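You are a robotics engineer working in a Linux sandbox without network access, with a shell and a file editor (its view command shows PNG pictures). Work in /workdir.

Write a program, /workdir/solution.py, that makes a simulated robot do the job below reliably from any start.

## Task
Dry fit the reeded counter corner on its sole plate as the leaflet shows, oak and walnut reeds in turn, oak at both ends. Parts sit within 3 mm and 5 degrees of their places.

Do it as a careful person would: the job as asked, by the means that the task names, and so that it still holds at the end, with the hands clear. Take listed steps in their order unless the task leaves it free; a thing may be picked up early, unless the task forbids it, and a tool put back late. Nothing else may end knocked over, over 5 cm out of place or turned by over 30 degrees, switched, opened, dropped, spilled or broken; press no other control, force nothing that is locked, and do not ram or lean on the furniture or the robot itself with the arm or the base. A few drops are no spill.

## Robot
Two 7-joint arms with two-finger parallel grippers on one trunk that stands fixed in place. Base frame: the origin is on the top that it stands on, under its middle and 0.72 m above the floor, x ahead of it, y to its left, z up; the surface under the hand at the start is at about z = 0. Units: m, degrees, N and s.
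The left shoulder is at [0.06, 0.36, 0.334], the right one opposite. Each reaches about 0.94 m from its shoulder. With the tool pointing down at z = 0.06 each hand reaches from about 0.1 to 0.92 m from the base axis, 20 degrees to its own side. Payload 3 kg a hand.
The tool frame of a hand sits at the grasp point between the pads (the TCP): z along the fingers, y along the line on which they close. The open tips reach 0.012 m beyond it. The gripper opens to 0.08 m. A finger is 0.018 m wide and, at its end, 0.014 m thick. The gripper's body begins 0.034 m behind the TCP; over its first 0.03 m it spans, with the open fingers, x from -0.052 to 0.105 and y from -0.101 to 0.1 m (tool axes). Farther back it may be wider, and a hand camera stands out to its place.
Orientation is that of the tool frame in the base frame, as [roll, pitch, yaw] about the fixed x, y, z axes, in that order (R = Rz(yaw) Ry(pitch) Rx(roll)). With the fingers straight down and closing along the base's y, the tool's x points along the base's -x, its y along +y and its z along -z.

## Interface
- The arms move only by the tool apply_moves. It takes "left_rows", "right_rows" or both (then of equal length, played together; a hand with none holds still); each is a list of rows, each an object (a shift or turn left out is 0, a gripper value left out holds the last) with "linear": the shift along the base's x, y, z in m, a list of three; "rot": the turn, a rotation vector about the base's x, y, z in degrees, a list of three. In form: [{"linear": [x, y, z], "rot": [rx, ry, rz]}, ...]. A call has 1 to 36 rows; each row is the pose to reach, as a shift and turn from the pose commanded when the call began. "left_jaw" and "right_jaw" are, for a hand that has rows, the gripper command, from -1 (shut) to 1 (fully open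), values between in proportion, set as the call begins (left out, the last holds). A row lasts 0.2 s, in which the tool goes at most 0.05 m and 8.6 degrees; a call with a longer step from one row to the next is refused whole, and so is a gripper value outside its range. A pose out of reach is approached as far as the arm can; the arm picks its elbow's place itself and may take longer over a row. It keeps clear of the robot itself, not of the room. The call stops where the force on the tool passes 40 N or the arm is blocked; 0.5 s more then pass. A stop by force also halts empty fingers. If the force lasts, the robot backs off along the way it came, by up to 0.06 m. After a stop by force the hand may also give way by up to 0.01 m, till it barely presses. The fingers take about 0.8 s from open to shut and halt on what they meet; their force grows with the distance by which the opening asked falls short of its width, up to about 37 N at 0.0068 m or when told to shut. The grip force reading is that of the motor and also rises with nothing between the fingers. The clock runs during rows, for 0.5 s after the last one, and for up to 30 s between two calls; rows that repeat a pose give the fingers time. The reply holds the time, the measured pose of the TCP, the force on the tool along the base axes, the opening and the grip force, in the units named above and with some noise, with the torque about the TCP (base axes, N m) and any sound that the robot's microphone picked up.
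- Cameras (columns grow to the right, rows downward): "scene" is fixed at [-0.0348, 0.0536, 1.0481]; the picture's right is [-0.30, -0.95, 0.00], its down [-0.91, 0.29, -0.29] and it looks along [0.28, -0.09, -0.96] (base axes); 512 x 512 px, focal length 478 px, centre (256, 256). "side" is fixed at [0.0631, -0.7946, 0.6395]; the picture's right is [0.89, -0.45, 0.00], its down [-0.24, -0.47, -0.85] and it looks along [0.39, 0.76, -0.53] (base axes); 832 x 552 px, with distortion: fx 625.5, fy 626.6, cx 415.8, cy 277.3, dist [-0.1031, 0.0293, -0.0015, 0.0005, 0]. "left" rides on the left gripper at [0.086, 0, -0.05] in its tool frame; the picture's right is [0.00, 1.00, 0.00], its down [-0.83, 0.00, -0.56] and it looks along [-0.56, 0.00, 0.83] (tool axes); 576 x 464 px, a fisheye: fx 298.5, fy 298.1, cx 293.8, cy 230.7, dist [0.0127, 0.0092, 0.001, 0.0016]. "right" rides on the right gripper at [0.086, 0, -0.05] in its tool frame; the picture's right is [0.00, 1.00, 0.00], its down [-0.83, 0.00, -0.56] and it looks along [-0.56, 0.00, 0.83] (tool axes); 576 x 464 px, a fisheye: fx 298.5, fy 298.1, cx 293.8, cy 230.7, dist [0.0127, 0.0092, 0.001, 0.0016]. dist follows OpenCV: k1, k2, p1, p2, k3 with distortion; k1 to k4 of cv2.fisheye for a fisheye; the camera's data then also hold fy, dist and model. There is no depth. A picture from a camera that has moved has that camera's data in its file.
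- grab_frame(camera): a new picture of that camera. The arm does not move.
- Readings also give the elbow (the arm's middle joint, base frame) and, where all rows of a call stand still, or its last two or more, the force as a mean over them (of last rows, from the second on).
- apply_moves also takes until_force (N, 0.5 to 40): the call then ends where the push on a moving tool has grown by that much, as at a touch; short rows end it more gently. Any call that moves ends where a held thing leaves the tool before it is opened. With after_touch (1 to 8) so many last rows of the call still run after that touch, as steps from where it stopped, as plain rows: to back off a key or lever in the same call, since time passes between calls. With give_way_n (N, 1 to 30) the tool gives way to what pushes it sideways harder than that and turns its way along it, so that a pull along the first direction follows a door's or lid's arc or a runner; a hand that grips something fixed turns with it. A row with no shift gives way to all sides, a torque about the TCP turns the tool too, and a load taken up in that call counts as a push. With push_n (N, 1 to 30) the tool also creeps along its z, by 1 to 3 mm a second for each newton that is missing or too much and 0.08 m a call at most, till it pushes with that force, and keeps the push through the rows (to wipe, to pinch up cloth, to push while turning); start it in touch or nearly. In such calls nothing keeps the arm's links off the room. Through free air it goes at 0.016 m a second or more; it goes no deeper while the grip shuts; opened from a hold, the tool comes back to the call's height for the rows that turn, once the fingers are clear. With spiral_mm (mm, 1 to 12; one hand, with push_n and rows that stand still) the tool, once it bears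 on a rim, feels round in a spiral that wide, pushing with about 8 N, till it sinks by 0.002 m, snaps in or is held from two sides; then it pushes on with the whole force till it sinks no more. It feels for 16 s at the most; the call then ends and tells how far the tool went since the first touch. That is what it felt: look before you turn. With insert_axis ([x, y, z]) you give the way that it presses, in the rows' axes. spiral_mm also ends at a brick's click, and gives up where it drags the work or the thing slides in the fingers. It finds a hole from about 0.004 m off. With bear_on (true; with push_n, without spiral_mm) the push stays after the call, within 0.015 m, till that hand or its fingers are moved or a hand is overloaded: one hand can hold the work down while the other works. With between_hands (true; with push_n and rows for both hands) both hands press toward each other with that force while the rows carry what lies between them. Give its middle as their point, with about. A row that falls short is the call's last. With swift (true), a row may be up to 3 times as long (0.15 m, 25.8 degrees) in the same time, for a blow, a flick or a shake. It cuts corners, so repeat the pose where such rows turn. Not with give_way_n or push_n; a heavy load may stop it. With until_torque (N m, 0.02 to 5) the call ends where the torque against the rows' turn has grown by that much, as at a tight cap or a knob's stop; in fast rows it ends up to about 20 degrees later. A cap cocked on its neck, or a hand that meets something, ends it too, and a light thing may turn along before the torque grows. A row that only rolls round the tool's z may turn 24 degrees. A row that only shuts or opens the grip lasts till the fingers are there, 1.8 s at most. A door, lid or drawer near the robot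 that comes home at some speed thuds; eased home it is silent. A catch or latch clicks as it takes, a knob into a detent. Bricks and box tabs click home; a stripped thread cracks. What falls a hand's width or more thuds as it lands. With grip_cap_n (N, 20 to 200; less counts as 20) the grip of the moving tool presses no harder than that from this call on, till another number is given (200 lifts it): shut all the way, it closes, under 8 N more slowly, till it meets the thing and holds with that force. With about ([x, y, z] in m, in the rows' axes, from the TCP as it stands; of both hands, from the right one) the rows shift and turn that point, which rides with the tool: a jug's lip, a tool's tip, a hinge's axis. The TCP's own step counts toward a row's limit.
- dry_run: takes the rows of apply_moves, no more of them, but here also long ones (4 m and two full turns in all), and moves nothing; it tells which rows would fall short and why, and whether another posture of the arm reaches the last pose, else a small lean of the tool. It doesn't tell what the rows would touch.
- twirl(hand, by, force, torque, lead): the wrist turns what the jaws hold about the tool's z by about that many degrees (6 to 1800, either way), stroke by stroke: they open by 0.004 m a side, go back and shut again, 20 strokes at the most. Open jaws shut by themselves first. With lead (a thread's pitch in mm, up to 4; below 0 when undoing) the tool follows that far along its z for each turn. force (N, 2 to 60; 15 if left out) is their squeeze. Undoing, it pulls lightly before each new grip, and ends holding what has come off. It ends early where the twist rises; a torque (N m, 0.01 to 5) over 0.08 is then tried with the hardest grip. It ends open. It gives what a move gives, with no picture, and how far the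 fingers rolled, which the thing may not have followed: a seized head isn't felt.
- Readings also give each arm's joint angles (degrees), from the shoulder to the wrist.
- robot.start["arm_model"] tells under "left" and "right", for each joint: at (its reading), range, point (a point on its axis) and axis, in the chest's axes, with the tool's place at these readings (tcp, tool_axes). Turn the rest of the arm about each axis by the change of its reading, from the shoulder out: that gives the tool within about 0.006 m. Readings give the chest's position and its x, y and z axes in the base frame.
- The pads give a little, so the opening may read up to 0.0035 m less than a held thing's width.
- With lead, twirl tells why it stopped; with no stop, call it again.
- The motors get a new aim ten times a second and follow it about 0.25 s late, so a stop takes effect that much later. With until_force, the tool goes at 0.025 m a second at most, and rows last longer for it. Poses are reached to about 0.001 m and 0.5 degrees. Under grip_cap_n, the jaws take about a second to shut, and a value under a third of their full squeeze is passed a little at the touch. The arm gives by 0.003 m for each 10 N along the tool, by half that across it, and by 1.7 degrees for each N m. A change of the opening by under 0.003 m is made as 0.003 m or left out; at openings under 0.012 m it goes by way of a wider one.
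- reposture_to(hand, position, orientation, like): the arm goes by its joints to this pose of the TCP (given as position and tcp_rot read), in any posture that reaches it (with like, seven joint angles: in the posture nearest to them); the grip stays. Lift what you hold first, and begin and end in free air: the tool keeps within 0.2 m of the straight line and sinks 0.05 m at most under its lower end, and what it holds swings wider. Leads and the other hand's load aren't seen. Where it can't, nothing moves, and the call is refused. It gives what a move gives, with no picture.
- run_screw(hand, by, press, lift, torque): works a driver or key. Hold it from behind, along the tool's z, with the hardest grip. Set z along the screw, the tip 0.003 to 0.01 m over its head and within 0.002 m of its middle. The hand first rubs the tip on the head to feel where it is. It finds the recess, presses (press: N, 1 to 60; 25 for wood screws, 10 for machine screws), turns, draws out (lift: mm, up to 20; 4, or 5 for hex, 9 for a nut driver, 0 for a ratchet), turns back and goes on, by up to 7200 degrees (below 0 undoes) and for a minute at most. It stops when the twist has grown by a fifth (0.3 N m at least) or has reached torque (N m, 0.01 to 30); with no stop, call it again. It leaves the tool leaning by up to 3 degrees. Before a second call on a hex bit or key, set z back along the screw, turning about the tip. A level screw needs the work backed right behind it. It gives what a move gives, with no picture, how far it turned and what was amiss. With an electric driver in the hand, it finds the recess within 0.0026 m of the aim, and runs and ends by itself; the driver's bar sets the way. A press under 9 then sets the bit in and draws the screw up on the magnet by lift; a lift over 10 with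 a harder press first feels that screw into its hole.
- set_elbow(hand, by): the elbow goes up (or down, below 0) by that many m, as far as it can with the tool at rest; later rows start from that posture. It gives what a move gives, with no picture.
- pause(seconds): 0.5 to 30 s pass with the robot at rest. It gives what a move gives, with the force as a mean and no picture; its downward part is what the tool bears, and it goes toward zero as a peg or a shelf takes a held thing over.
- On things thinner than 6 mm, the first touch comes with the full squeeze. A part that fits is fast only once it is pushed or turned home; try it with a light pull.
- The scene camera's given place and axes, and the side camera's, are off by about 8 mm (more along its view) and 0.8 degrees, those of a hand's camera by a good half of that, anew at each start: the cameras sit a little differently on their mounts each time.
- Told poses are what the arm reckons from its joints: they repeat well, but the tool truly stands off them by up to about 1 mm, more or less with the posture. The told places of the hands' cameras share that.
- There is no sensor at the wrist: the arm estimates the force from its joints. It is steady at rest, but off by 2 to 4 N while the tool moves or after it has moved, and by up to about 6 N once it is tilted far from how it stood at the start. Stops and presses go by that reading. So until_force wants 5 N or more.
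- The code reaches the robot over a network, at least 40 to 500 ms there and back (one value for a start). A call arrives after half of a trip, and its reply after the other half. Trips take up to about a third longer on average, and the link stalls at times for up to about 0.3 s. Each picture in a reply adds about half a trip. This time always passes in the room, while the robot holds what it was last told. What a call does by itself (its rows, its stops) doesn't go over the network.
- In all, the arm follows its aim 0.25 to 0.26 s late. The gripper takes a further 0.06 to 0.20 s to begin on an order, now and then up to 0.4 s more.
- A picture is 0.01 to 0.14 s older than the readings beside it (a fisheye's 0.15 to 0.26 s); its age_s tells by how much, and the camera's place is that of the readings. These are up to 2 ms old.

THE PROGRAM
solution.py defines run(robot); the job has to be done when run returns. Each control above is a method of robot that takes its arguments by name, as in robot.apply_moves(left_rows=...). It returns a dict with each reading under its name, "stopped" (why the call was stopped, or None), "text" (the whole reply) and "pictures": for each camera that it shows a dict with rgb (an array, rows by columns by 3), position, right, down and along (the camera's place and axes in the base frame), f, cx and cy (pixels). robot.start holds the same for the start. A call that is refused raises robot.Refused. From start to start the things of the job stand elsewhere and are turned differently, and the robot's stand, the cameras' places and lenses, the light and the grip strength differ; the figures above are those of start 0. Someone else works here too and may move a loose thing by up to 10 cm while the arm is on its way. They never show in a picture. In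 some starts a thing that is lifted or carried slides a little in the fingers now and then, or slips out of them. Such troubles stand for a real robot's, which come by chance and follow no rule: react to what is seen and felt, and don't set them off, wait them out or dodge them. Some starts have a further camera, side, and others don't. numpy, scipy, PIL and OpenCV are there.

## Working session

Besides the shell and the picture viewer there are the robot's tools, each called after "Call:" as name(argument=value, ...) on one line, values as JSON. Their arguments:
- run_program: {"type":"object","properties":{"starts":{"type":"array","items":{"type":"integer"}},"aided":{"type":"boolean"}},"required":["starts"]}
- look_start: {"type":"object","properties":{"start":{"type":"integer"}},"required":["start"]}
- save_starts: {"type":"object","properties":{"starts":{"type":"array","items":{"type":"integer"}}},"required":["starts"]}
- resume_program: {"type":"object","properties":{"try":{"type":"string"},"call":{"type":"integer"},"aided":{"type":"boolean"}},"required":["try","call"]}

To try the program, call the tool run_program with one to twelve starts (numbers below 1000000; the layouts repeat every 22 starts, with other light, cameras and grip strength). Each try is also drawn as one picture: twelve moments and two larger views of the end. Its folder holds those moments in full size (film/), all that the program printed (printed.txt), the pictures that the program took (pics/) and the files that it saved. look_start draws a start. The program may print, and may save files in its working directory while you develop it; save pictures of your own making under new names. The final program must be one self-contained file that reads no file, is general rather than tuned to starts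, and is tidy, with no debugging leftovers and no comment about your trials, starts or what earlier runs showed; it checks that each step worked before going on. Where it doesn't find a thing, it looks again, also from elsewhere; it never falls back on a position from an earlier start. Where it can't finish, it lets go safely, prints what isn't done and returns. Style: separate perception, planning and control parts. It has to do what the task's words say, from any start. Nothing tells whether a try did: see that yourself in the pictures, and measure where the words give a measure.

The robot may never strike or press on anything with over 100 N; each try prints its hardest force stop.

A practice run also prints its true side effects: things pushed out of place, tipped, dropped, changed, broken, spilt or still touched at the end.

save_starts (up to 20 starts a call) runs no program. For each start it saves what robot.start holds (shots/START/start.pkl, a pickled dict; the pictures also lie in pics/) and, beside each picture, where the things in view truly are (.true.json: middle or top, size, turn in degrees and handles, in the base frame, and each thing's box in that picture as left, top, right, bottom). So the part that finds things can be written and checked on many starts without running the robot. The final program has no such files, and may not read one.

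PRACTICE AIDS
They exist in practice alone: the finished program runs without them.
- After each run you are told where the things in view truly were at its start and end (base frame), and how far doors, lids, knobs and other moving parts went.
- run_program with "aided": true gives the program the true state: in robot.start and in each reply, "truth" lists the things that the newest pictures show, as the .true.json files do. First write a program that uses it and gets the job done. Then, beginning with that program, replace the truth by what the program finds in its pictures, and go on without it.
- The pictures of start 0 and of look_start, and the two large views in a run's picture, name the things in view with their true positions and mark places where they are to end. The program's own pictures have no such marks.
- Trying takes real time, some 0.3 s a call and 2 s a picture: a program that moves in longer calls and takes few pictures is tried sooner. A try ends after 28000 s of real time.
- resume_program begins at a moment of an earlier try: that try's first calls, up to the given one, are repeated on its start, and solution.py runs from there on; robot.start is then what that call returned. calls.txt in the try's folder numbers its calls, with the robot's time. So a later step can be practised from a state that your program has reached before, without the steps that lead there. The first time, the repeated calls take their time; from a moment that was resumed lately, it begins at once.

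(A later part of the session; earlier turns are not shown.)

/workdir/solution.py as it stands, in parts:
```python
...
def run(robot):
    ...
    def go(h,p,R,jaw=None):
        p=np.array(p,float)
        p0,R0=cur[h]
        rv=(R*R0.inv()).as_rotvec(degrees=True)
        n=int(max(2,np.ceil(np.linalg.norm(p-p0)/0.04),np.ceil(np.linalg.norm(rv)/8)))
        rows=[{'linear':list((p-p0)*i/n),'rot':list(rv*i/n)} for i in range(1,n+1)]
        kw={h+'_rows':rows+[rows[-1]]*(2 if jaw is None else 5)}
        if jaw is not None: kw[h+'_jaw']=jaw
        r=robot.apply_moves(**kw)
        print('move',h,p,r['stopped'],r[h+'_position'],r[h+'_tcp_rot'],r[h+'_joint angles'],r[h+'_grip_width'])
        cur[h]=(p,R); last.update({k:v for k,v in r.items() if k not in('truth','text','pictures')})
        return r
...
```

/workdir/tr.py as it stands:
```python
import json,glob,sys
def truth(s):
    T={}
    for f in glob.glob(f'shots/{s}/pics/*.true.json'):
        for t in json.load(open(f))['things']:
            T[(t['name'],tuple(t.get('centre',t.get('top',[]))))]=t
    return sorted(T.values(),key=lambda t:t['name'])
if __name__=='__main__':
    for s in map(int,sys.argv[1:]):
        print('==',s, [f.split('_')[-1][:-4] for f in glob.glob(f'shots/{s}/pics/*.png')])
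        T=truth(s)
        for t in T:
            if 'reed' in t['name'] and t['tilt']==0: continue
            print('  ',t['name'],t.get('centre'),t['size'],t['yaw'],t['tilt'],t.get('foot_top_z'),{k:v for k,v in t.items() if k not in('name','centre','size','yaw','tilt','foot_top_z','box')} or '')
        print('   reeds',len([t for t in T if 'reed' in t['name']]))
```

```bash
cd /workdir; cut -c1-260 runs/005_start21/printed.txt | head -34
```

```text
move right [ 0.55 -0.15  0.38] None [0.5499, -0.1498, 0.3796] [-179.9, 0.1, 179.9] [17.5, -4.4, 5.6, 116.6, 0.4, 67.7, 23.1] 0.0799
move right [ 0.35 -0.5   0.35] None [0.35, -0.4994, 0.35] [-179.9, 0.0, 179.9] [-2.4, -45.5, -20.3, 153.9, -15.3, 70.4, -11.6] 0.0799
move left [0.35 0.5  0.35] None [0.3501, 0.5004, 0.3494] [180.0, 0.0, 180.0] [-13.6, -43.3, -10.8, 154.2, -7.9, 68.7, -18.7] 0.0799
move left [0.33487042 0.05       0.17836867] None [0.3345, 0.0499, 0.1784] [180.0, -25.0, 179.9] [14.6, 2.0, 27.8, 139.7, 18.3, 58.8, 30.1] 0.0799
move left [0.28849372 0.04150628 0.1871739 ] None [0.2885, 0.0418, 0.1873] [-180.0, -9.9, 134.9] [21.5, -9.2, 32.9, 149.7, 8.7, 48.2, 2.2] 0.0799
move left [0.28       0.00723664 0.16263608] None [0.2804, 0.0074, 0.1624] [180.0, -20.2, 89.9] [24.6, 4.1, 36.6, 140.1, -14.5, 55.4, -18.3] 0.0799
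move left [0.28   0.093  0.2409] None [0.2795, 0.0933, 0.2408] [180.0, 0.2, 90.0] [29.5, -30.6, 22.8, 161.5, 15.5, 48.0, -51.1] 0.0799
move left [0.26252029 0.03252029 0.19532607] None [0.2624, 0.0327, 0.1952] [-179.9, -15.1, 44.9] [30.3, -14.4, 33.6, 154.7, -9.5, 42.5, -65.1] 0.0799
move left [0.30759697 0.00220064 0.1383638 ] None [0.3077, 0.0027, 0.1383] [-180.0, -25.1, 120.2] [24.5, 14.8, 31.5, 131.1, -10.1, 61.9, 3.8] 0.0799
move left [0.2542  0.05    0.20478] None [0.2546, 0.0504, 0.2047] [179.9, 0.0, 180.0] [24.6, -23.2, 36.4, 159.9, 20.7, 41.1, 42.8] 0.0799
move left [0.29876406 0.06876406 0.18549084] None [0.2988, 0.0689, 0.1853] [179.9, -15.0, -135.0] [17.7, -15.6, 30.7, 157.9, 36.4, 41.1, 63.5] 0.0799
move left [0.28       0.09085889 0.1825483 ] None [0.2797, 0.0916, 0.1827] [-179.9, -19.8, -90.1] [22.1, -25.4, 34.2, 169.2, 61.2, 28.7, 91.5] 0.0799
move left [0.28023826 0.34623826 0.16263608] None [0.2798, 0.3471, 0.1627] [-179.9, -20.0, -135.0] [-58.5, -60.3, 65.2, 171.9, 59.7, 83.9, -4.8] 0.0799
move left [0.30535571 0.316      0.11836136] None [0.3055, 0.3161, 0.1183] [-179.8, -25.2, 179.8] [-64.2, -47.7, 84.9, 161.8, 52.7, 72.2, -32.9] 0.0799
move left [0.2586726  0.30097862 0.16789489] None [0.2693, 0.3043, 0.1571] [-178.6, -13.0, 132.6] [-35.5, -82.3, 78.9, 173.8, 65.9, 88.0, -75.7] 0.0799
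move left [0.4457     0.27744782 0.22866   ] None [0.3071, 0.2996, 0.1695] [-178.2, -11.5, 132.7] [-43.9, -74.5, 76.1, 168.0, 62.2, 81.8, -77.1] 0.0799
move left [0.4414  0.27    0.22866] None [0.3031, 0.2923, 0.1693] [-178.3, -11.0, -167.3] [-44.9, -65.4, 69.5, 169.4, 62.9, 80.4, -20.9] 0.0799
move left [0.48514547 0.27       0.30228497] None [0.3472, 0.2923, 0.2432] [177.0, -30.6, -165.8] [-65.8, -52.7, 68.9, 146.6, 40.1, 97.9, -17.8] 0.0799
move left [0.45      0.2606547 0.2568134] None [0.3119, 0.2834, 0.1981] [179.8, -20.9, 103.3] [-26.4, -56.6, 64.8, 168.1, 35.1, 63.6, -80.3] 0.0799
move left [0.407      0.01267845 0.18861589] None [0.2683, 0.035, 0.13] [-176.1, -1.4, 102.6] [-26.7, -40.9, 91.0, 151.8, 62.5, 51.9, -64.7] 0.0799
move left [0.39096391 0.00603609 0.18861589] None [0.253, 0.0279, 0.1293] [-176.1, -1.3, 147.6] [-22.5, -47.4, 90.3, 153.2, 71.6, 55.4, -22.7] 0.0799
move left [ 0.38432155 -0.01        0.18861589] None [0.2463, 0.0124, 0.1296] [-175.8, -1.3, -167.5] [-20.2, -53.2, 91.4, 152.7, 77.3, 56.8, 22.5] 0.0799
move left [ 0.39096391 -0.02603609  0.18861589] None [0.2529, -0.0041, 0.1291] [-176.0, -1.3, -122.5] [-21.8, -55.4, 93.6, 149.9, 76.7, 55.6, 70.0] 0.0799
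move left [0.35 0.5  0.35] None [0.2398, 0.1766, 0.1853] [-177.6, -4.4, -138.0] [-15.2, -98.6, 75.0, 173.9, 80.6, 102.5, 33.8] 0.0799
move right [0.33487042 0.05       0.17836867] None [0.3348, 0.0504, 0.1786] [179.8, -25.1, -179.9] [30.2, 12.8, 20.4, 126.1, 17.3, 59.3, 39.6] 0.0799
move right [0.28849372 0.05849372 0.1871739 ] stopped in row 5 (left hand): the force on the tool passed its limit at 48 N (the readings are from after the stop) (hand on the other arm); the commanded pose is now the measured one [0.3283, 0.0525, 0.1838] [177.
move right [0.28       0.09276336 0.16263608] stopped in row 8 (left hand): the force on the tool passed its limit at 40 N (the readings are from after the stop) (hand on the other arm); the commanded pose is now the measured one [0.3343, 0.0857, 0.1617] [-179
move right [0.28   0.007  0.2409] stopped in row 2 (right hand): the force on the tool passed its limit at 40 N (the readings are from after the stop); the commanded pose is now the measured one [0.3369, 0.0761, 0.1679] [179.8, -28.0, -122.7] [0.2, 47.2, 67.2,
move right [0.26252029 0.06747971 0.19532607] None [0.3412, 0.0933, 0.1577] [178.4, -29.1, -109.1] [-0.9, 85.4, 91.6, 99.2, -69.2, 115.6, 31.6] 0.0799
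move right [0.2542  0.05    0.20478] stopped in row 10 (left hand): the force on the tool passed its limit at 51 N (the readings are from after the stop) (hand on the other arm); the commanded pose is now the measured one [0.3315, 0.0787, 0.1582] [174.8, -24.1
move right [0.29876406 0.03123594 0.18549084] None [0.3758, 0.0605, 0.1393] [172.8, -39.0, 143.5] [-36.0, 73.9, 76.3, 130.4, -49.3, 43.4, 109.4] 0.0799
move right [0.28       0.00914111 0.1825483 ] None [0.3572, 0.0384, 0.1357] [171.8, -43.6, 99.1] [-23.5, 39.4, 63.4, 154.6, -9.9, -19.5, 120.0] 0.0799
move right [ 0.33023826 -0.34023826  0.16263608] None [0.4073, -0.3106, 0.1161] [172.0, -43.8, 143.9] [-88.0, 52.7, 75.2, 143.6, -23.5, 62.2, 55.3] 0.0799
move right [ 0.35519394 -0.31        0.1383638 ] None [0.4325, -0.2801, 0.0915] [170.4, -48.6, -170.1] [-57.2, 58.8, 66.6, 121.9, -33.1, 89.6, 34.4] 0.0799
```

```bash
cd /workdir
cat > cam.py <<'E'
import numpy as np, cv2
from scipy.spatial.transform import Rotation as Rot
class Cam:
    def __init__(s,pic,delta=None):
        s.img=pic['rgb']; s.p=np.array(pic['position'],float)
        R=np.array([pic['right'],pic['down'],pic['along']],float).T
        u,_,vt=np.linalg.svd(R); s.R=u@vt
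        if delta is not None:
            s.p=s.p+s.R@delta[:3]; s.R=s.R@Rot.from_rotvec(delta[3:6]).as_matrix()
        s.f=np.array([pic['f'],pic.get('fy',pic['f'])]); s.c=np.array([pic['cx'],pic['cy']],float)
        s.k=pic.get('dist'); s.model=pic.get('model')
    def proj(s,P):
        X=(np.asarray(P,float)-s.p)@s.R
        if s.model=='fisheye':
            r=np.hypot(X[...,0],X[...,1])+1e-12; t=np.arctan2(r,X[...,2]); t2=t*t
            td=t*(1+t2*(s.k[0]+t2*(s.k[1]+t2*(s.k[2]+t2*s.k[3]))))
            xy=X[...,:2]*(td/r)[...,None]
        else:
            xy=X[...,:2]/X[...,2:]
            if s.model=='radial':
                x,y=xy[...,0],xy[...,1]; r2=x*x+y*y; k=s.k; g=1+r2*(k[0]+r2*(k[1]+r2*k[4]))
                xy=np.stack([x*g+2*k[2]*x*y+k[3]*(r2+2*x*x),y*g+k[2]*(r2+2*y*y)+2*k[3]*x*y],-1)
        return xy*s.f+s.c
    def ray(s,uv):
        xy=(np.asarray(uv,float)-s.c)/s.f
        if s.model=='fisheye':
            td=np.hypot(xy[...,0],xy[...,1])+1e-12; t=td.copy()
            for _ in range(8):
                t2=t*t; t=td/(1+t2*(s.k[0]+t2*(s.k[1]+t2*(s.k[2]+t2*s.k[3]))))
            X=np.concatenate([xy*(np.sin(t)/td)[...,None],np.cos(t)[...,None]],-1)
        else:
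            if s.model=='radial':
                sh=xy.shape; xy=cv2.undistortPoints(xy.reshape(-1,1,2),np.eye(3),np.array(s.k)).reshape(sh)
            X=np.concatenate([xy,np.ones_like(xy[...,:1])],-1); X/=np.linalg.norm(X,axis=-1,keepdims=True)
        return X@s.R.T
    def hit(s,uv,z):
        d=s.ray(uv); return s.p+d*((z-s.p[2])/d[...,2])[...,None]
    def ortho(s,x0,x1,y0,y1,z,res):
        xs=np.arange(x1,x0,-res); ys=np.arange(y1,y0,-res)
        P=np.stack(np.broadcast_arrays(xs[:,None],ys[None,:],z),-1)
        uv=s.proj(P).astype(np.float32)
        return cv2.remap(s.img,uv[...,0],uv[...,1],cv2.INTER_CUBIC)
def save(name,rgb): cv2.imwrite('v/'+name,np.ascontiguousarray(rgb[...,::-1]))
E
python3 -c "
from cam import *
import pickle
o=pickle.load(open('runs/005_start21/out.pkl','rb'))
for i,e in enumerate(o):
    if i in (1,2,3):
        c=Cam(e['pic']); st=e['state']; R=Rot.from_euler('xyz',st['left_tcp_rot'],degrees=True).as_matrix()
        print(R.T@(c.p-st['left_position']), (R.T@c.R).round(4).T.tolist(), e['pic']['position'])
ims=[Cam(o[i]['pic']).ortho(0.2,0.36,-0.1,0.22,0.018,0.0005) for i in (1,2,3,5,7,9)]
save('a.png',np.vstack([np.hstack(ims[:2]),np.hstack(ims[2:4]),np.hstack(ims[4:])]))
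"
```

```text
[ 0.08703873 -0.00040088 -0.04989016] [[0.0001, 1.0, 0.0003], [-0.827, 0.0002, -0.5623], [-0.5623, -0.0002, 0.827]] [0.2767 0.0496 0.2604]
[ 0.0866492  -0.00105314 -0.05025075] [[0.0013, 1.0, 0.0014], [-0.8272, 0.0019, -0.562], [-0.562, -0.0005, 0.8272]] [0.2336 0.0954 0.2517]
[ 0.08578035 -0.00110995 -0.05069851] [[0.0008, 1.0, 0.0011], [-0.8263, 0.0013, -0.5632], [-0.5632, -0.0005, 0.8263]] [0.2794 0.0704 0.2396]
```

View /workdir/v/a.png

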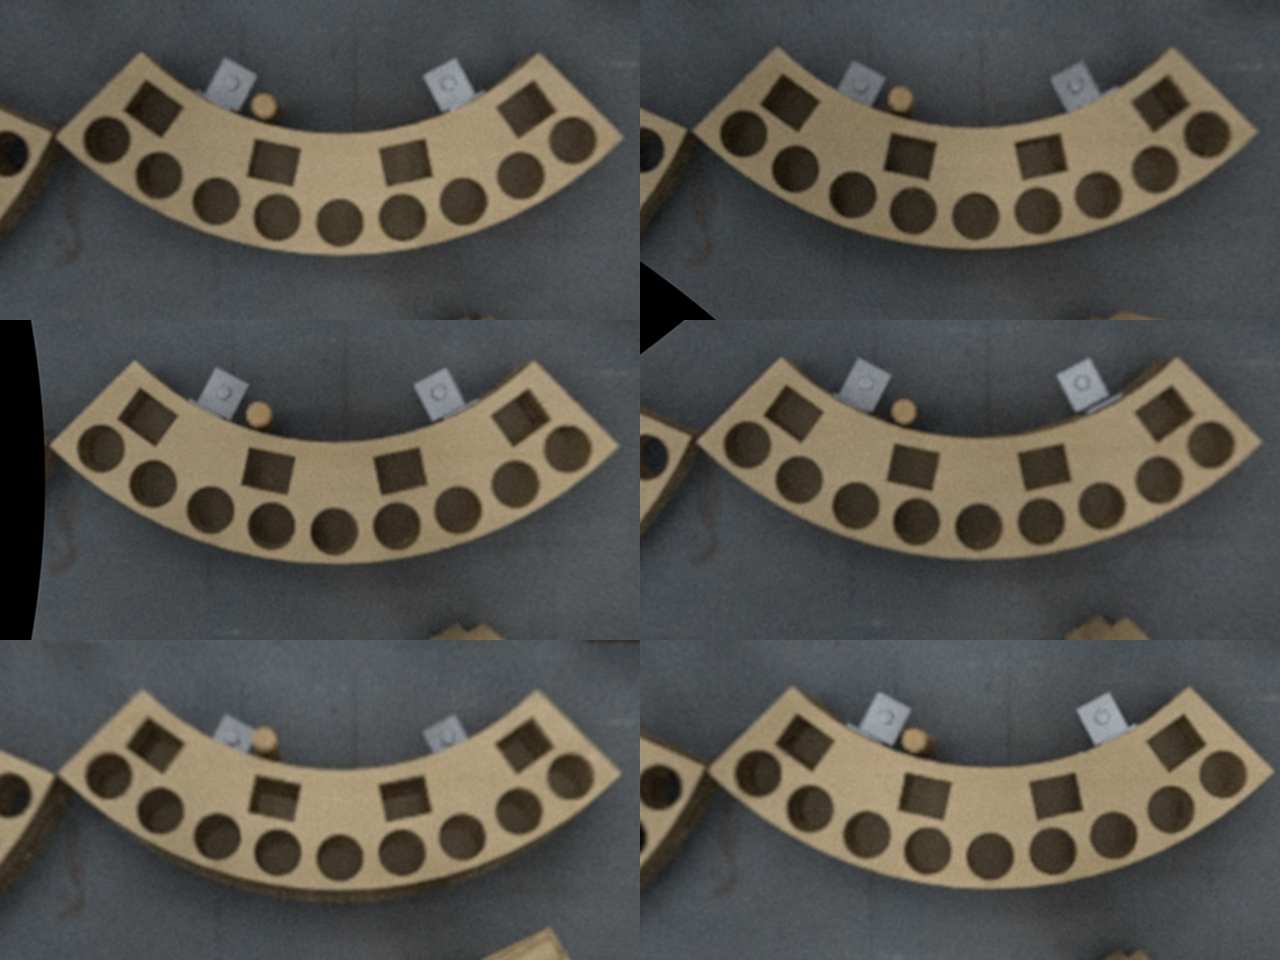

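```bash
cd /workdir; cat > meas.py <<'E'
from cam import *
import pickle,sys
from scipy.optimize import least_squares
from scipy.ndimage import map_coordinates, gaussian_filter1d
def pol(r,a): return np.stack([r*np.sin(a),-r*np.cos(a)],-1)
def model(g,rib):
    P=[];N=[];ID=[]
    def add(p,n,i): P.append(p);N.append(n);ID.extend([i]*len(p))
    a=np.linspace(-1,1,60)*g['half']*0.98
    add(pol(g['ro'],a),pol(1,a),'ro'); add(pol(g['ri'],a),-pol(1,a),'ri')
    for s in(-1,1):
        r=np.linspace(g['ri']+.002,g['ro']-.002,20); add(pol(r,s*g['half']),np.tile(pol(1,s*(g['half']+np.pi/2)),(20,1)),'end')
    t=np.linspace(0,2*np.pi,24,endpoint=False); C=np.stack([np.cos(t),np.sin(t)],-1)
    for i in range(9): add(pol(g['rr'],(i-4)*g['da'])+C*g['hr'],-C,'hole')
    if rib:
        for a in(-g['ad'],0,g['ad']): add(pol(g['rd'],a)+C*g['dr'],-C,'dow')
    u=np.linspace(-.75,.75,6)[:,None]
    for a in(-g['a2'],-g['a1'],g['a1'],g['a2']):
        e=pol(1,a); f=pol(1,a+np.pi/2); c=pol(g['rm'],a)
        for s in(-1,1):
            add(c+s*e*g['mt']+u*f*g['mw'],np.tile(-s*e,(6,1)),'mt'); add(c+s*f*g['mw']+u*e*g['mt'],np.tile(-s*f,(6,1)),'mw')
    return np.vstack(P),np.vstack(N),np.array(ID)
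def place(P,N,q):
    R=Rot.from_euler('z',q[2]).as_matrix()[:2,:2]
    return np.c_[P@R.T+q[:2],np.full(len(P),q[3])],np.c_[N@R.T,np.zeros(len(P))]
def measure(c,X,N,w,gam=1.0):
    uv=c.proj(X); T=np.cross(N,[0,0,1]); t=c.proj(X+T*1e-4)-uv; t/=np.linalg.norm(t,axis=1,keepdims=True)
    n=np.c_[t[:,1],-t[:,0]]; n*=np.sign(((c.proj(X+N*1e-4)-uv)*n).sum(1))[:,None]
    d=np.arange(-w-2,w+2.01,.25); im=(c.img[...,:2].astype(float).mean(2)/255)**gam
    pr=0
    for o in(-1,0,1):
        Q=uv[:,None]+n[:,None]*d[None,:,None]+o*t[:,None]; pr=pr+map_coordinates(im,[Q[...,1],Q[...,0]],order=3)
    gr=-gaussian_filter1d(pr,2,axis=1,order=1); gr[:,:8]=0; gr[:,-8:]=0
    k=gr.argmax(1).clip(1,len(d)-2); i=np.arange(len(k)); a,b,e=gr[i,k-1],gr[i,k],gr[i,k+1]
    off=d[k]+.25*.5*(a-e)/(a-2*b+e-1e-9)
    ok=(uv[:,0]>8)&(uv[:,0]<568)&(uv[:,1]>8)&(uv[:,1]<305)&(b>0.25*np.median(b))
    return uv+n*off[:,None],n,ok
if __name__=='__main__':
  o=pickle.load(open('runs/005_start21/out.pkl','rb'))
  for gam in (1.0,2.2):
    g=dict(ro=.2,ri=.14,half=np.pi/4,rr=.184,da=np.radians(9.8),hr=.0118,rm=.156,a1=np.radians(12),a2=np.radians(36.5),mt=.0098,mw=.0118,rd=.156,ad=np.radians(24.3),dr=.007)
    keys=list(g)
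    x=np.r_[np.zeros(6),[.435,.050,-np.pi/2,.02],[.243+.149*np.cos(np.radians(21)),.316+.149*np.sin(np.radians(21)),np.radians(-69),.018],[g[k] for k in keys]]
    views=[(i,0) for i in range(1,10)]+[(i,1) for i in (10,11,12)]
    for it,w in enumerate([8,8,6,5,3,2,2]):
        g=dict(zip(keys,x[14:])); M=[]
        for i,b in views:
            P,N,ID=model(g,b); M.append(measure(Cam(o[i]['pic'],x[:6]),*place(P,N,x[6+4*b:10+4*b]),w,gam))
        def res(y,split=False):
            g=dict(zip(keys,y[14:])); r=[]; ms=[model(g,0),model(g,1)]
            for (i,b),(m,n,ok) in zip(views,M):
                P,N,ID=ms[b]; X,_=place(P,N,y[6+4*b:10+4*b]); r.append((((Cam(o[i]['pic'],y[:6]).proj(X)-m)*n).sum(1))[ok])
            if split: return r
            return np.r_[np.concatenate(r),(y[14:]-x[14:])*(1e5 if it<2 else 1),(y[13]-.018)*1e3]
        x=least_squares(res,x,loss='soft_l1',f_scale=.3,x_scale=1e-3).x
    print('gam',gam,'cam',(x[:3]*1e3).round(2),np.degrees(x[3:6]).round(2),'plate',x[6:10].round(4),'rib',x[10:14].round(4))
    print({k:round(float(np.degrees(v) if k in('half','da','a1','a2','ad') else v*1e3),2) for k,v in zip(keys,x[14:])})
    print([round(float(np.median(abs(r))),2) for r in res(x,True)])
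E
python3 meas.py
```

```text
gam 1.0 cam [-0.83  3.2   4.79] [-0.11 -0.01 -0.41] plate [ 0.4319  0.05   -1.5651  0.0235] rib [ 0.3759  0.3678 -1.1954  0.0175]
{'ro': 193.09, 'ri': 134.93, 'half': 45.0, 'rr': 177.65, 'da': 9.75, 'hr': 11.28, 'rm': 152.14, 'a1': 12.0, 'a2': 35.98, 'mt': 9.27, 'mw': 11.28, 'rd': 152.12, 'ad': 24.0, 'dr': 6.16}
[0.1, 0.17, 0.12, 0.15, 0.1, 0.1, 0.13, 0.12, 0.09, 0.1, 0.12, 0.15]
gam 2.2 cam [-0.82  3.2   4.76] [-0.11 -0.02 -0.41] plate [ 0.4318  0.05   -1.5651  0.0235] rib [ 0.3758  0.3678 -1.1956  0.0175]
{'ro': 192.7, 'ri': 135.18, 'half': 44.91, 'rr': 177.55, 'da': 9.75, 'hr': 11.63, 'rm': 152.05, 'a1': 12.0, 'a2': 36.0, 'mt': 9.63, 'mw': 11.66, 'rd': 152.06, 'ad': 24.01, 'dr': 6.5}
[0.1, 0.16, 0.12, 0.13, 0.09, 0.1, 0.11, 0.11, 0.1, 0.09, 0.1, 0.15]
```

```bash
cd /workdir
cat > kin.py <<'E'
import numpy as np
from scipy.spatial.transform import Rotation as Rot
def turn(axis, angle):
    x,y,z=axis; K=np.array([[0,-z,y],[z,0,-x],[-y,x,0.]])
    a=np.asarray(angle)[...,None,None]
    return np.eye(3)+np.sin(a)*K+(1-np.cos(a))*(K@K)
def mv(R,v): return (R@np.asarray(v)[...,None])[...,0]
def dot(a,b): return (a*b).sum(-1)
def angle_about(w,u,v):
    return np.arctan2(dot(np.cross(u,v),w),dot(u,v)-dot(u,w)*dot(v,w))
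def two_turns(w1,w2,u,v,sign):
    c=w1@w2; n=np.cross(w1,w2)
    a=(c*dot(u,w2)-dot(v,w1))/(c*c-1); b=(c*dot(v,w1)-dot(u,w2))/(c*c-1)
    with np.errstate(invalid='ignore'):
        g=sign*np.sqrt((dot(u,u)-a*a-b*b-2*a*b*c)/(n@n))
    m=a[...,None]*w1+b[...,None]*w2+g[...,None]*n
    return angle_about(w1,m,v),angle_about(w2,u,m)
class Kin:
    def __init__(s,model,chest,axes):
        A=np.array(axes,float).T
        s.q0=np.radians(model['at']); s.lim=np.radians(model['range'])
        s.w=np.array(model['axis'])@A.T; s.w/=np.linalg.norm(s.w,axis=1,keepdims=True)
        s.pt=np.array(model['point'])@A.T+chest
        s.T0=np.eye(4); s.T0[:3,:3]=Rot.from_matrix(A@np.array(model['tool_axes']).T).as_matrix(); s.T0[:3,3]=A@model['tcp']+chest
    def links(s,q):
        q=np.asarray(q); G=np.broadcast_to(np.eye(4),q.shape[:-1]+(4,4)); out=[]
        for i in range(7):
            E=np.zeros(q.shape[:-1]+(4,4)); E[...,3,3]=1; R=turn(s.w[i],q[...,i]-s.q0[i]); E[...,:3,:3]=R; E[...,:3,3]=s.pt[i]-R@s.pt[i]
            G=G@E; out.append(G)
        return out
    def fk(s,q): return s.links(q)[-1]@s.T0
    def ik(s,T,n=48):
        S,E,W=s.pt[1],s.pt[3],s.pt[5]
        q7=np.linspace(*s.lim[6],n+2)[1:-1]; G=np.asarray(T)@np.linalg.inv(s.T0); R=G[...,:3,:3]
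        Sm=mv(np.swapaxes(R,-1,-2),S-G[...,:3,3])[...,None,:]
        R7=turn(s.w[6],q7-s.q0[6]); S7=mv(R7,Sm-s.pt[6])+s.pt[6]
        u,v=S-E,W-E; d2=dot(S7-W,S7-W)
        with np.errstate(invalid='ignore'):
            bend=np.arccos((u@u+v@v-d2)/(2*np.linalg.norm(u)*np.linalg.norm(v)))
        a0=angle_about(s.w[3],u,v); t4=np.sign(a0)*bend-a0
        S4=mv(turn(s.w[3],-t4),u)+E; out=[]
        for s1 in(1,-1):
            m6,m5=two_turns(s.w[5],s.w[4],S4-W,S7-W,s1)
            R3=R[...,None,:,:]@np.swapaxes(turn(s.w[3],t4)@turn(s.w[4],-m5)@turn(s.w[5],-m6)@R7,-1,-2)
            for s2 in(1,-1):
                v3=mv(R3,s.w[2]); t1,t2=two_turns(s.w[0],s.w[1],np.broadcast_to(s.w[2],v3.shape),v3,s2)
                rest=np.swapaxes(turn(s.w[0],t1)@turn(s.w[1],t2),-1,-2)@R3
                t3=angle_about(s.w[2],s.w[3],mv(rest,s.w[3]))
                out.append(np.stack([t1,t2,t3,t4,-m5,-m6,np.broadcast_to(q7-s.q0[6],t1.shape)],-1)+s.q0)
        q=np.concatenate(out,-2); mid=s.lim.mean(1)
        q=(q-mid+np.pi)%(2*np.pi)-np.pi+mid
        q[~((q>s.lim[:,0])&(q<s.lim[:,1])).all(-1)]=np.nan
        return q
def arms(st): return {h:Kin(st['arm_model'][h],np.array(st['chest position']),st['chest axes']) for h in('left','right')}
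def pose(p,R):
    T=np.eye(4); T[:3,3]=p; T[:3,:3]=R.as_matrix() if hasattr(R,'as_matrix') else R; return T
def down(yaw,pitch=0,roll=0):
    return Rot.from_euler('z',yaw,degrees=True)*Rot.from_euler('y',pitch,degrees=True)*Rot.from_euler('x',roll,degrees=True)*Rot.from_euler('xyz',[180,0,180],degrees=True)
if __name__=='__main__':
    import pickle,time
    st=pickle.load(open('shots/21/start.pkl','rb')); K=arms(st)
    o=pickle.load(open('runs/005_start21/out.pkl','rb'))
    for e in o[1:40:5]:
        for h in K:
            s=e['state']; T=K[h].fk(np.radians(s[h+'_joint angles'])); q=K[h].ik(T); q=q[~np.isnan(q[:,0])]
            print(h,((T[:3,3]-s[h+'_position'])*1e3).round(1),len(q),np.abs(K[h].fk(q)-T).max().round(4) if len(q) else None,np.degrees(np.abs(q-np.radians(s[h+'_joint angles'])).max(1)).min().round(1) if len(q) else None)
    t=time.time(); K['left'].ik(np.tile(T,(100,1,1))); print(time.time()-t)
    for p in([.068,.579,.015],[.131,.18,.015],[.2,.23,.015],[.243,.316,.015],[.137,.607,.015],[.3,.36,.015]):
        for yaw in range(-180,180,45):
            q=K['left'].ik(pose(p,down(yaw)),96); q=q[~np.isnan(q[:,0])]
            if len(q):
                m=np.degrees(np.minimum(q-K['left'].lim[:,0],K['left'].lim[:,1]-q).min(1)); 
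                if yaw in(0,90,-90):print(p,yaw,len(q),m.max().round(),np.degrees(q[m.argmax()]).round())
            else: print(p,yaw,0)
E
python3 kin.py
```

```text
left [ 0.4 -0.2  0.2] 32 0.0001 33.4
right [-0.1 -0.1  0.6] 30 0.0 5.3
left [-0.3 -0.5 -0.1] 28 0.0002 5.3
right [-0.2 -0.4  0.7] 30 0.0 5.3
left [-0.1 -0.2 -0.1] 33 0.0002 4.2
right [-0.2 -0.3  0.6] 30 0.0 5.3
left [ 0.4 -0.6  0.4] 29 0.0001 1.8
right [-0.6 -0.1 -0.2] 30 0.0 5.3
left [ 0.1 -0.2  0.1] 0 None None
right [ 0.2 -0.7  0.3] 24 0.0 5.1
left [ 0.2  0.3 -0.2] 0 None None
right [ 1.  -0.2  0.7] 22 0.0 2.8
left [ 0.2  0.3 -0. ] 0 None None
right [-0.1 -0.5  0.1] 32 0.0 0.8
left [ 0.1  0.2 -0. ] 0 None None
right [ 0.  -0.1  0.2] 29 0.0 1.8
0.10679006576538086
[0.068, 0.579, 0.015] -90 76 17.0 [ -95.   20.   -5.  157. -146.   -3.  -43.]
[0.068, 0.579, 0.015] 0 76 17.0 [ -96.   20.   -5.  157. -145.   -3.   45.]
[0.068, 0.579, 0.015] 90 73 17.0 [ -81.   20.    5.  157.  145.   -3. -131.]
[0.131, 0.18, 0.015] -90 62 13.0 [  81.   19.    0.  161.  150.   -0. -158.]
[0.131, 0.18, 0.015] 0 60 13.0 [  55.   19.   -0.  161. -150.   -0. -155.]
[0.131, 0.18, 0.015] 90 67 13.0 [  56.   19.   -0.  161. -151.   -0.  -64.]
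[0.2, 0.23, 0.015] -90 70 13.0 [  56.   19.   -0.  161.  151.    0. -185.]
[0.2, 0.23, 0.015] 0 51 13.0 [ 56.  19.  -0. 161. 150.   0. -94.]
[0.2, 0.23, 0.015] 90 69 13.0 [  29.   19.    0.  161. -150.    0.  -91.]
[0.243, 0.316, 0.015] -90 64 12.0 [  -0.   19.    1.  162. -151.    0.   62.]
[0.243, 0.316, 0.015] 0 60 12.0 [  27.   19.   -1.  162.  151.    0. -124.]
[0.243, 0.316, 0.015] 90 70 12.0 [ 28.  19.  -1. 162. 150.   1. -33.]
[0.137, 0.607, 0.015] -90 110 23.0 [ -70.   23.  -14.  151. -140.   -8.  -33.]
[0.137, 0.607, 0.015] 0 139 23.0 [ -70.   23.  -13.  151. -141.   -8.   58.]
[0.137, 0.607, 0.015] 90 135 23.0 [ -75.   23.   13.  151.  141.   -8. -114.]
[0.3, 0.36, 0.015] -90 119 20.0 [  -2.   22.   -9.  154. -142.   -6.   41.]
[0.3, 0.36, 0.015] 0 119 20.0 [   2.   22.   10.  154.  142.   -6. -131.]
[0.3, 0.36, 0.015] 90 102 20.0 [  -2.   22.   -9.  154. -143.   -6. -138.]
```

```bash
cd /workdir; sed '/^if __name__/,$d' kin.py > /tmp/k.py; cat > probe_lib.py <<'E'
import time,pickle
class P:
    def __init__(s,robot):
        s.r=robot; s.st=dict(robot.start); s.K=arms(s.st); s.out=[]; s.cmd={h:s.tcp(h) for h in s.K}
    def tcp(s,h): return pose(s.st[h+'_position'],Rot.from_euler('xyz',s.st[h+'_tcp_rot'],degrees=True))
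    def q(s,h): return np.radians(s.st[h+'_joint angles'])
    def note(s,r): s.st.update({k:v for k,v in r.items() if k not in('truth','text','pictures')})
    def best(s,h,T):
        K=s.K[h]; q=K.ik(T,200); q=q[~np.isnan(q[:,0])]
        if not len(q): return None
        m=np.degrees(np.minimum(q-K.lim[:,0],K.lim[:,1]-q))
        c=(np.clip(25-m,0,None)**2).sum(1)/200+q[:,2]**2+q[:,4]**2+.05*((q-s.q(h))**2).sum(1)
        return q[c.argmin()]
    def goto(s,h,T,q=None):
        q=s.best(h,T) if q is None else q
        if q is None: print('no ik',T[:3,3]); return False
        t=time.time(); c=s.st['clock']; q0=s.q(h)
        try: r=s.r.reposture_to(hand=h,position=T[:3,3].tolist(),orientation=Rot.from_matrix(T[:3,:3]).as_euler('xyz',degrees=True).tolist(),like=np.degrees(q).tolist())
        except s.r.Refused as e: print('refused',T[:3,3].round(3),np.degrees(q).round(),e); return False
        s.note(r); s.cmd[h]=T
        print('goto',h,T[:3,3].round(3),r['stopped'],'err',((s.tcp(h)-T)[:3,3]*1e3).round(1),'dq',np.degrees(s.q(h)-q).round(),'span',np.degrees(abs(q-q0).max()).round(),'real %.1f sim %.1f'%(time.time()-t,r['clock']-c))
        return True
    def line(s,h,T,jaw=None,hold=2,step=.04,**kw):
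        C=s.cmd[h]; d=(T-C)[:3,3]; rv=Rot.from_matrix(T[:3,:3]@C[:3,:3].T).as_rotvec(degrees=True)
        n=int(max(1,np.ceil(np.linalg.norm(d)/step),np.ceil(np.linalg.norm(rv)/8)))
        rows=[{'linear':list(d*i/n),'rot':list(rv*i/n)} for i in range(1,n+1)]
        kw[h+'_rows']=rows+[rows[-1]]*hold
        if jaw is not None: kw[h+'_jaw']=jaw
        t=time.time(); q0=s.q(h); r=s.r.apply_moves(**kw); s.note(r); s.cmd[h]=T if not r['stopped'] else s.tcp(h)
        print('line',h,T[:3,3].round(3),r['stopped'],'err',((s.tcp(h)-T)[:3,3]*1e3).round(1),'dq',np.degrees(s.q(h)-q0).round(),r[h+'_grip_width'],r[h+'_finger_force'],r[h+'_ft_force'],'real %.1f'%(time.time()-t))
        return r
    def snap(s,h,tag=''):
        r=s.r.grab_frame(camera=h); s.out.append(dict(cam=h,tag=tag,pic=r['pictures'][h],state=dict((k,v) for k,v in s.st.items() if k not in('pictures','truth'))))
    def look(s,h,target,dist,yaw,pitch,tag):
        R=down(yaw,pitch); p=np.array(target)-R.apply([-0.43,0,0.903])*dist-R.apply([0.086,0,-0.05])
        if s.goto(h,pose(p,R)): s.snap(h,tag)
E
cat > /tmp/m.py <<'E'
def run(robot):
    p=P(robot)
    p.line('right',pose([0.55,-0.15,0.38],down(0)))
    p.goto('right',pose([0.30,-0.65,0.35],down(-45)))
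    p.line('right',p.cmd['right'],hold=10)
    p.goto('left',pose([0.30,0.65,0.35],down(45)))
    p.snap('scene')
    for t,R in[([.068,.579,.015],down(0)),([.068,.579,.015],down(90)),([.1,.62,.015],down(90)),([.131,.18,.015],down(0)),([.243,.316,.015],down(0)),([.3,.36,.015],down(0)),([.1,.0,.015],down(0)),([.05,.0,.1],down(0))]:
        C=p.cmd['left']; T=pose(t,R)
        print(t,robot.dry_run(left_rows=[{'linear':list((T-C)[:3,3]),'rot':list(Rot.from_matrix(T[:3,:3]@C[:3,:3].T).as_rotvec(degrees=True))}])['text'])
    p.goto('left',pose([0.45,0.3,0.3],down(0)))
    for yaw,pitch,d in[(-60,0,.22),(0,0,.22),(0,20,.3),(-90,10,.25),(60,-10,.22)]:
        p.look('left',[.45,.27,.08],d,yaw,pitch,'reeds')
    for yaw,pitch,d in[(-90,-20,.2),(-45,-20,.18),(0,-10,.2),(45,-10,.2),(-135,-10,.2)]:
        p.look('left',[.407,-.01,.06],d,yaw,pitch,'stud')
    p.look('left',[.62,.45,.06],.35,20,10,'box')
    p.look('left',[.62,.45,.06],.35,60,-10,'box')
    p.look('left',[.64,.1,.1],.36,-20,0,'leaf')
    p.goto('left',pose([0.30,0.65,0.35],down(45)))
    PL=[0.28,0.05,0.02]
    p.goto('right',pose([0.45,-0.2,0.3],down(0)))
    for yaw,pitch,d in[(0,25,.24),(45,10,.24),(90,20,.22),(90,0,.3),(135,15,.25),(180,15,.25),(0,0,.26),(-45,15,.24),(-90,20,.24)]:
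        p.look('right',PL,d,yaw,pitch,'plate')
    for yaw,pitch,d in[(-45,-20,.2),(30,-20,.18),(100,-10,.2)]:
        p.look('right',[.191,-.012,.06],d,yaw,pitch,'stud')
    for yaw,pitch,d in[(60,10,.28),(0,10,.28),(-60,10,.28)]:
        p.look('right',[.42,-.2,.02],d,yaw,pitch,'holder')
    p.look('right',[.62,-.4,.06],.35,-20,10,'box')
    p.look('right',[.62,-.4,.06],.35,-60,-10,'box')
    p.look('right',[.64,-.0,.1],.36,20,0,'leaf')
    p.goto('right',pose([0.42,-0.15,0.28],down(0)))
    p.goto('left',pose([0.42,0.30,0.25],down(-60)))
    p.goto('left',pose([0.42,0.09,0.23],down(-90,-55))); p.snap('left','hand')
    p.goto('right',pose([0.42,-0.15,0.28],down(90))); p.snap('left','hand'); p.snap('right','fingers')
    p.line('right',p.cmd['right'],jaw=-.45,hold=5); p.snap('left','hand'); p.snap('right','fingers')
    p.goto('right',pose([0.42,-0.15,0.28],down(-90))); p.line('right',p.cmd['right'],jaw=-1,hold=5); p.snap('left','hand'); p.snap('right','fingers')
    pickle.dump(p.out,open('out.pkl','wb'))
    print('.'*1500)
E
cat /tmp/k.py probe_lib.py /tmp/m.py > solution.py
```

```text
(no output)
```

Call:
run_program(starts=[21])

```text
start 21: the program ran to its end; ended at 143 s after 91 calls; force stops 0; side effects: none; picture: runs/006_start21/film.png
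truly, at the start (base frame, m): curved top rib middle [0.243, 0.316, 0.009], turned -69.0 degrees; curved oak cap middle [0.298, -0.31, 0.011], turned -98.0 degrees; oak reed middle [0.408, 0.379, 0.059], turned -81.0 degrees; walnut reed middle [0.416, 0.326, 0.059], turned -81.0 degrees; oak reed middle [0.424, 0.272, 0.059], turned -81.0 degrees; walnut reed middle [0.468, 0.361, 0.059], turned -81.0 degrees; oak reed middle [0.476, 0.307, 0.059], turned -81.0 degrees; walnut reed middle [0.432, 0.219, 0.059], turned -81.0 degrees; oak reed middle [0.484, 0.254, 0.059], turned -81.0 degrees; walnut reed middle [0.492, 0.201, 0.059], turned -81.0 degrees; oak reed middle [0.44, 0.166, 0.059], turned -81.0 degrees; plywood stud middle [0.191, -0.012, 0.051], turned -59.0 degrees; plywood stud middle [0.499, 0.02, 0.051], turned 24.0 degrees; plywood stud middle [0.407, -0.01, 0.051], turned -170.0 degrees; plywood stud middle [0.547, -0.287, 0.051], turned 114.0 degrees; beech dowel middle [0.311, 0.086, 0.014], turned -56.0 degrees
truly, at the end (base frame, m): curved top rib middle [0.243, 0.316, 0.009], turned -69.0 degrees; curved oak cap middle [0.298, -0.31, 0.011], turned -98.0 degrees; oak reed middle [0.408, 0.379, 0.059], turned -81.0 degrees; walnut reed middle [0.416, 0.326, 0.059], turned -81.0 degrees; oak reed middle [0.424, 0.272, 0.059], turned -81.0 degrees; walnut reed middle [0.468, 0.361, 0.059], turned -81.0 degrees; oak reed middle [0.476, 0.307, 0.059], turned -81.0 degrees; walnut reed middle [0.432, 0.219, 0.059], turned -81.0 degrees; oak reed middle [0.484, 0.254, 0.059], turned -81.0 degrees; walnut reed middle [0.492, 0.201, 0.059], turned -81.0 degrees; oak reed middle [0.44, 0.166, 0.059], turned -81.0 degrees; plywood stud middle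 [0.191, -0.012, 0.051], turned -59.0 degrees; plywood stud middle [0.499, 0.02, 0.051], turned 24.0 degrees; plywood stud middle [0.407, -0.01, 0.051], turned -170.0 degrees; plywood stud middle [0.547, -0.287, 0.051], turned 114.0 degrees; beech dowel middle [0.311, 0.086, 0.014], turned -56.0 degrees
-5. -0. -1.  0.  1.] span 61.0 real 2.3 sim 3.0
goto right [ 0.575 -0.024  0.375] None err [-0.3  0.  -0.8] dq [-1.  0.  2. -0. -1.  0.  0.] span 63.0 real 2.0 sim 2.9
goto right [ 0.42 -0.15  0.28] None err [-0.2 -0.2  0.1] dq [-2. -0.  2.  0.  1. -0. -1.] span 48.0 real 1.8 sim 2.9
goto left [0.42 0.3  0.25] None err [-0.2  0.  -0.2] dq [-0. -0.  0.  0.  0. -0. -0.] span 54.0 real 2.3 sim 2.5
goto left [0.42 0.09 0.23] None err [ 0.2  0.4 -0.1] dq [ 1.  0. -1.  0. -0. -0.  0.] span 85.0 real 2.8 sim 3.1
goto right [ 0.42 -0.15  0.28] None err [-0.2  0.2  0. ] dq [ 1. -0. -1.  0. -1. -0.  0.] span 89.0 real 2.8 sim 3.6
line right [ 0.42 -0.15  0.28] None err [-0.2  0.1 -0.1] dq [-0.  0.  0.  0.  0.  0.  0.] 0.0218 0.0 [0.3, -1.1, -0.5] real 1.9
goto right [ 0.42 -0.15  0.28] None err [-0.3 -0.3  0.3] dq [-0. -0.  0.  0.  0. -0. -0.] span 159.0 real 4.3 sim 5.8
line right [ 0.42 -0.15  0.28] None err [-0.3 -0.3  0.2] dq [ 0.  0.  0.  0.  0.  0. -0.] 0.0 20.9 [1.2, 2.1, -0.2] real 2.1
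............................................................................................................................................................................................................................................................................................................................................................................................................................................................................................................................................................................................................................................................................................................................................................................................................................................................................................................................................................................................................................................................................................................................................................................................................................................................................................................................................................................................................................................................................................................................................................
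```

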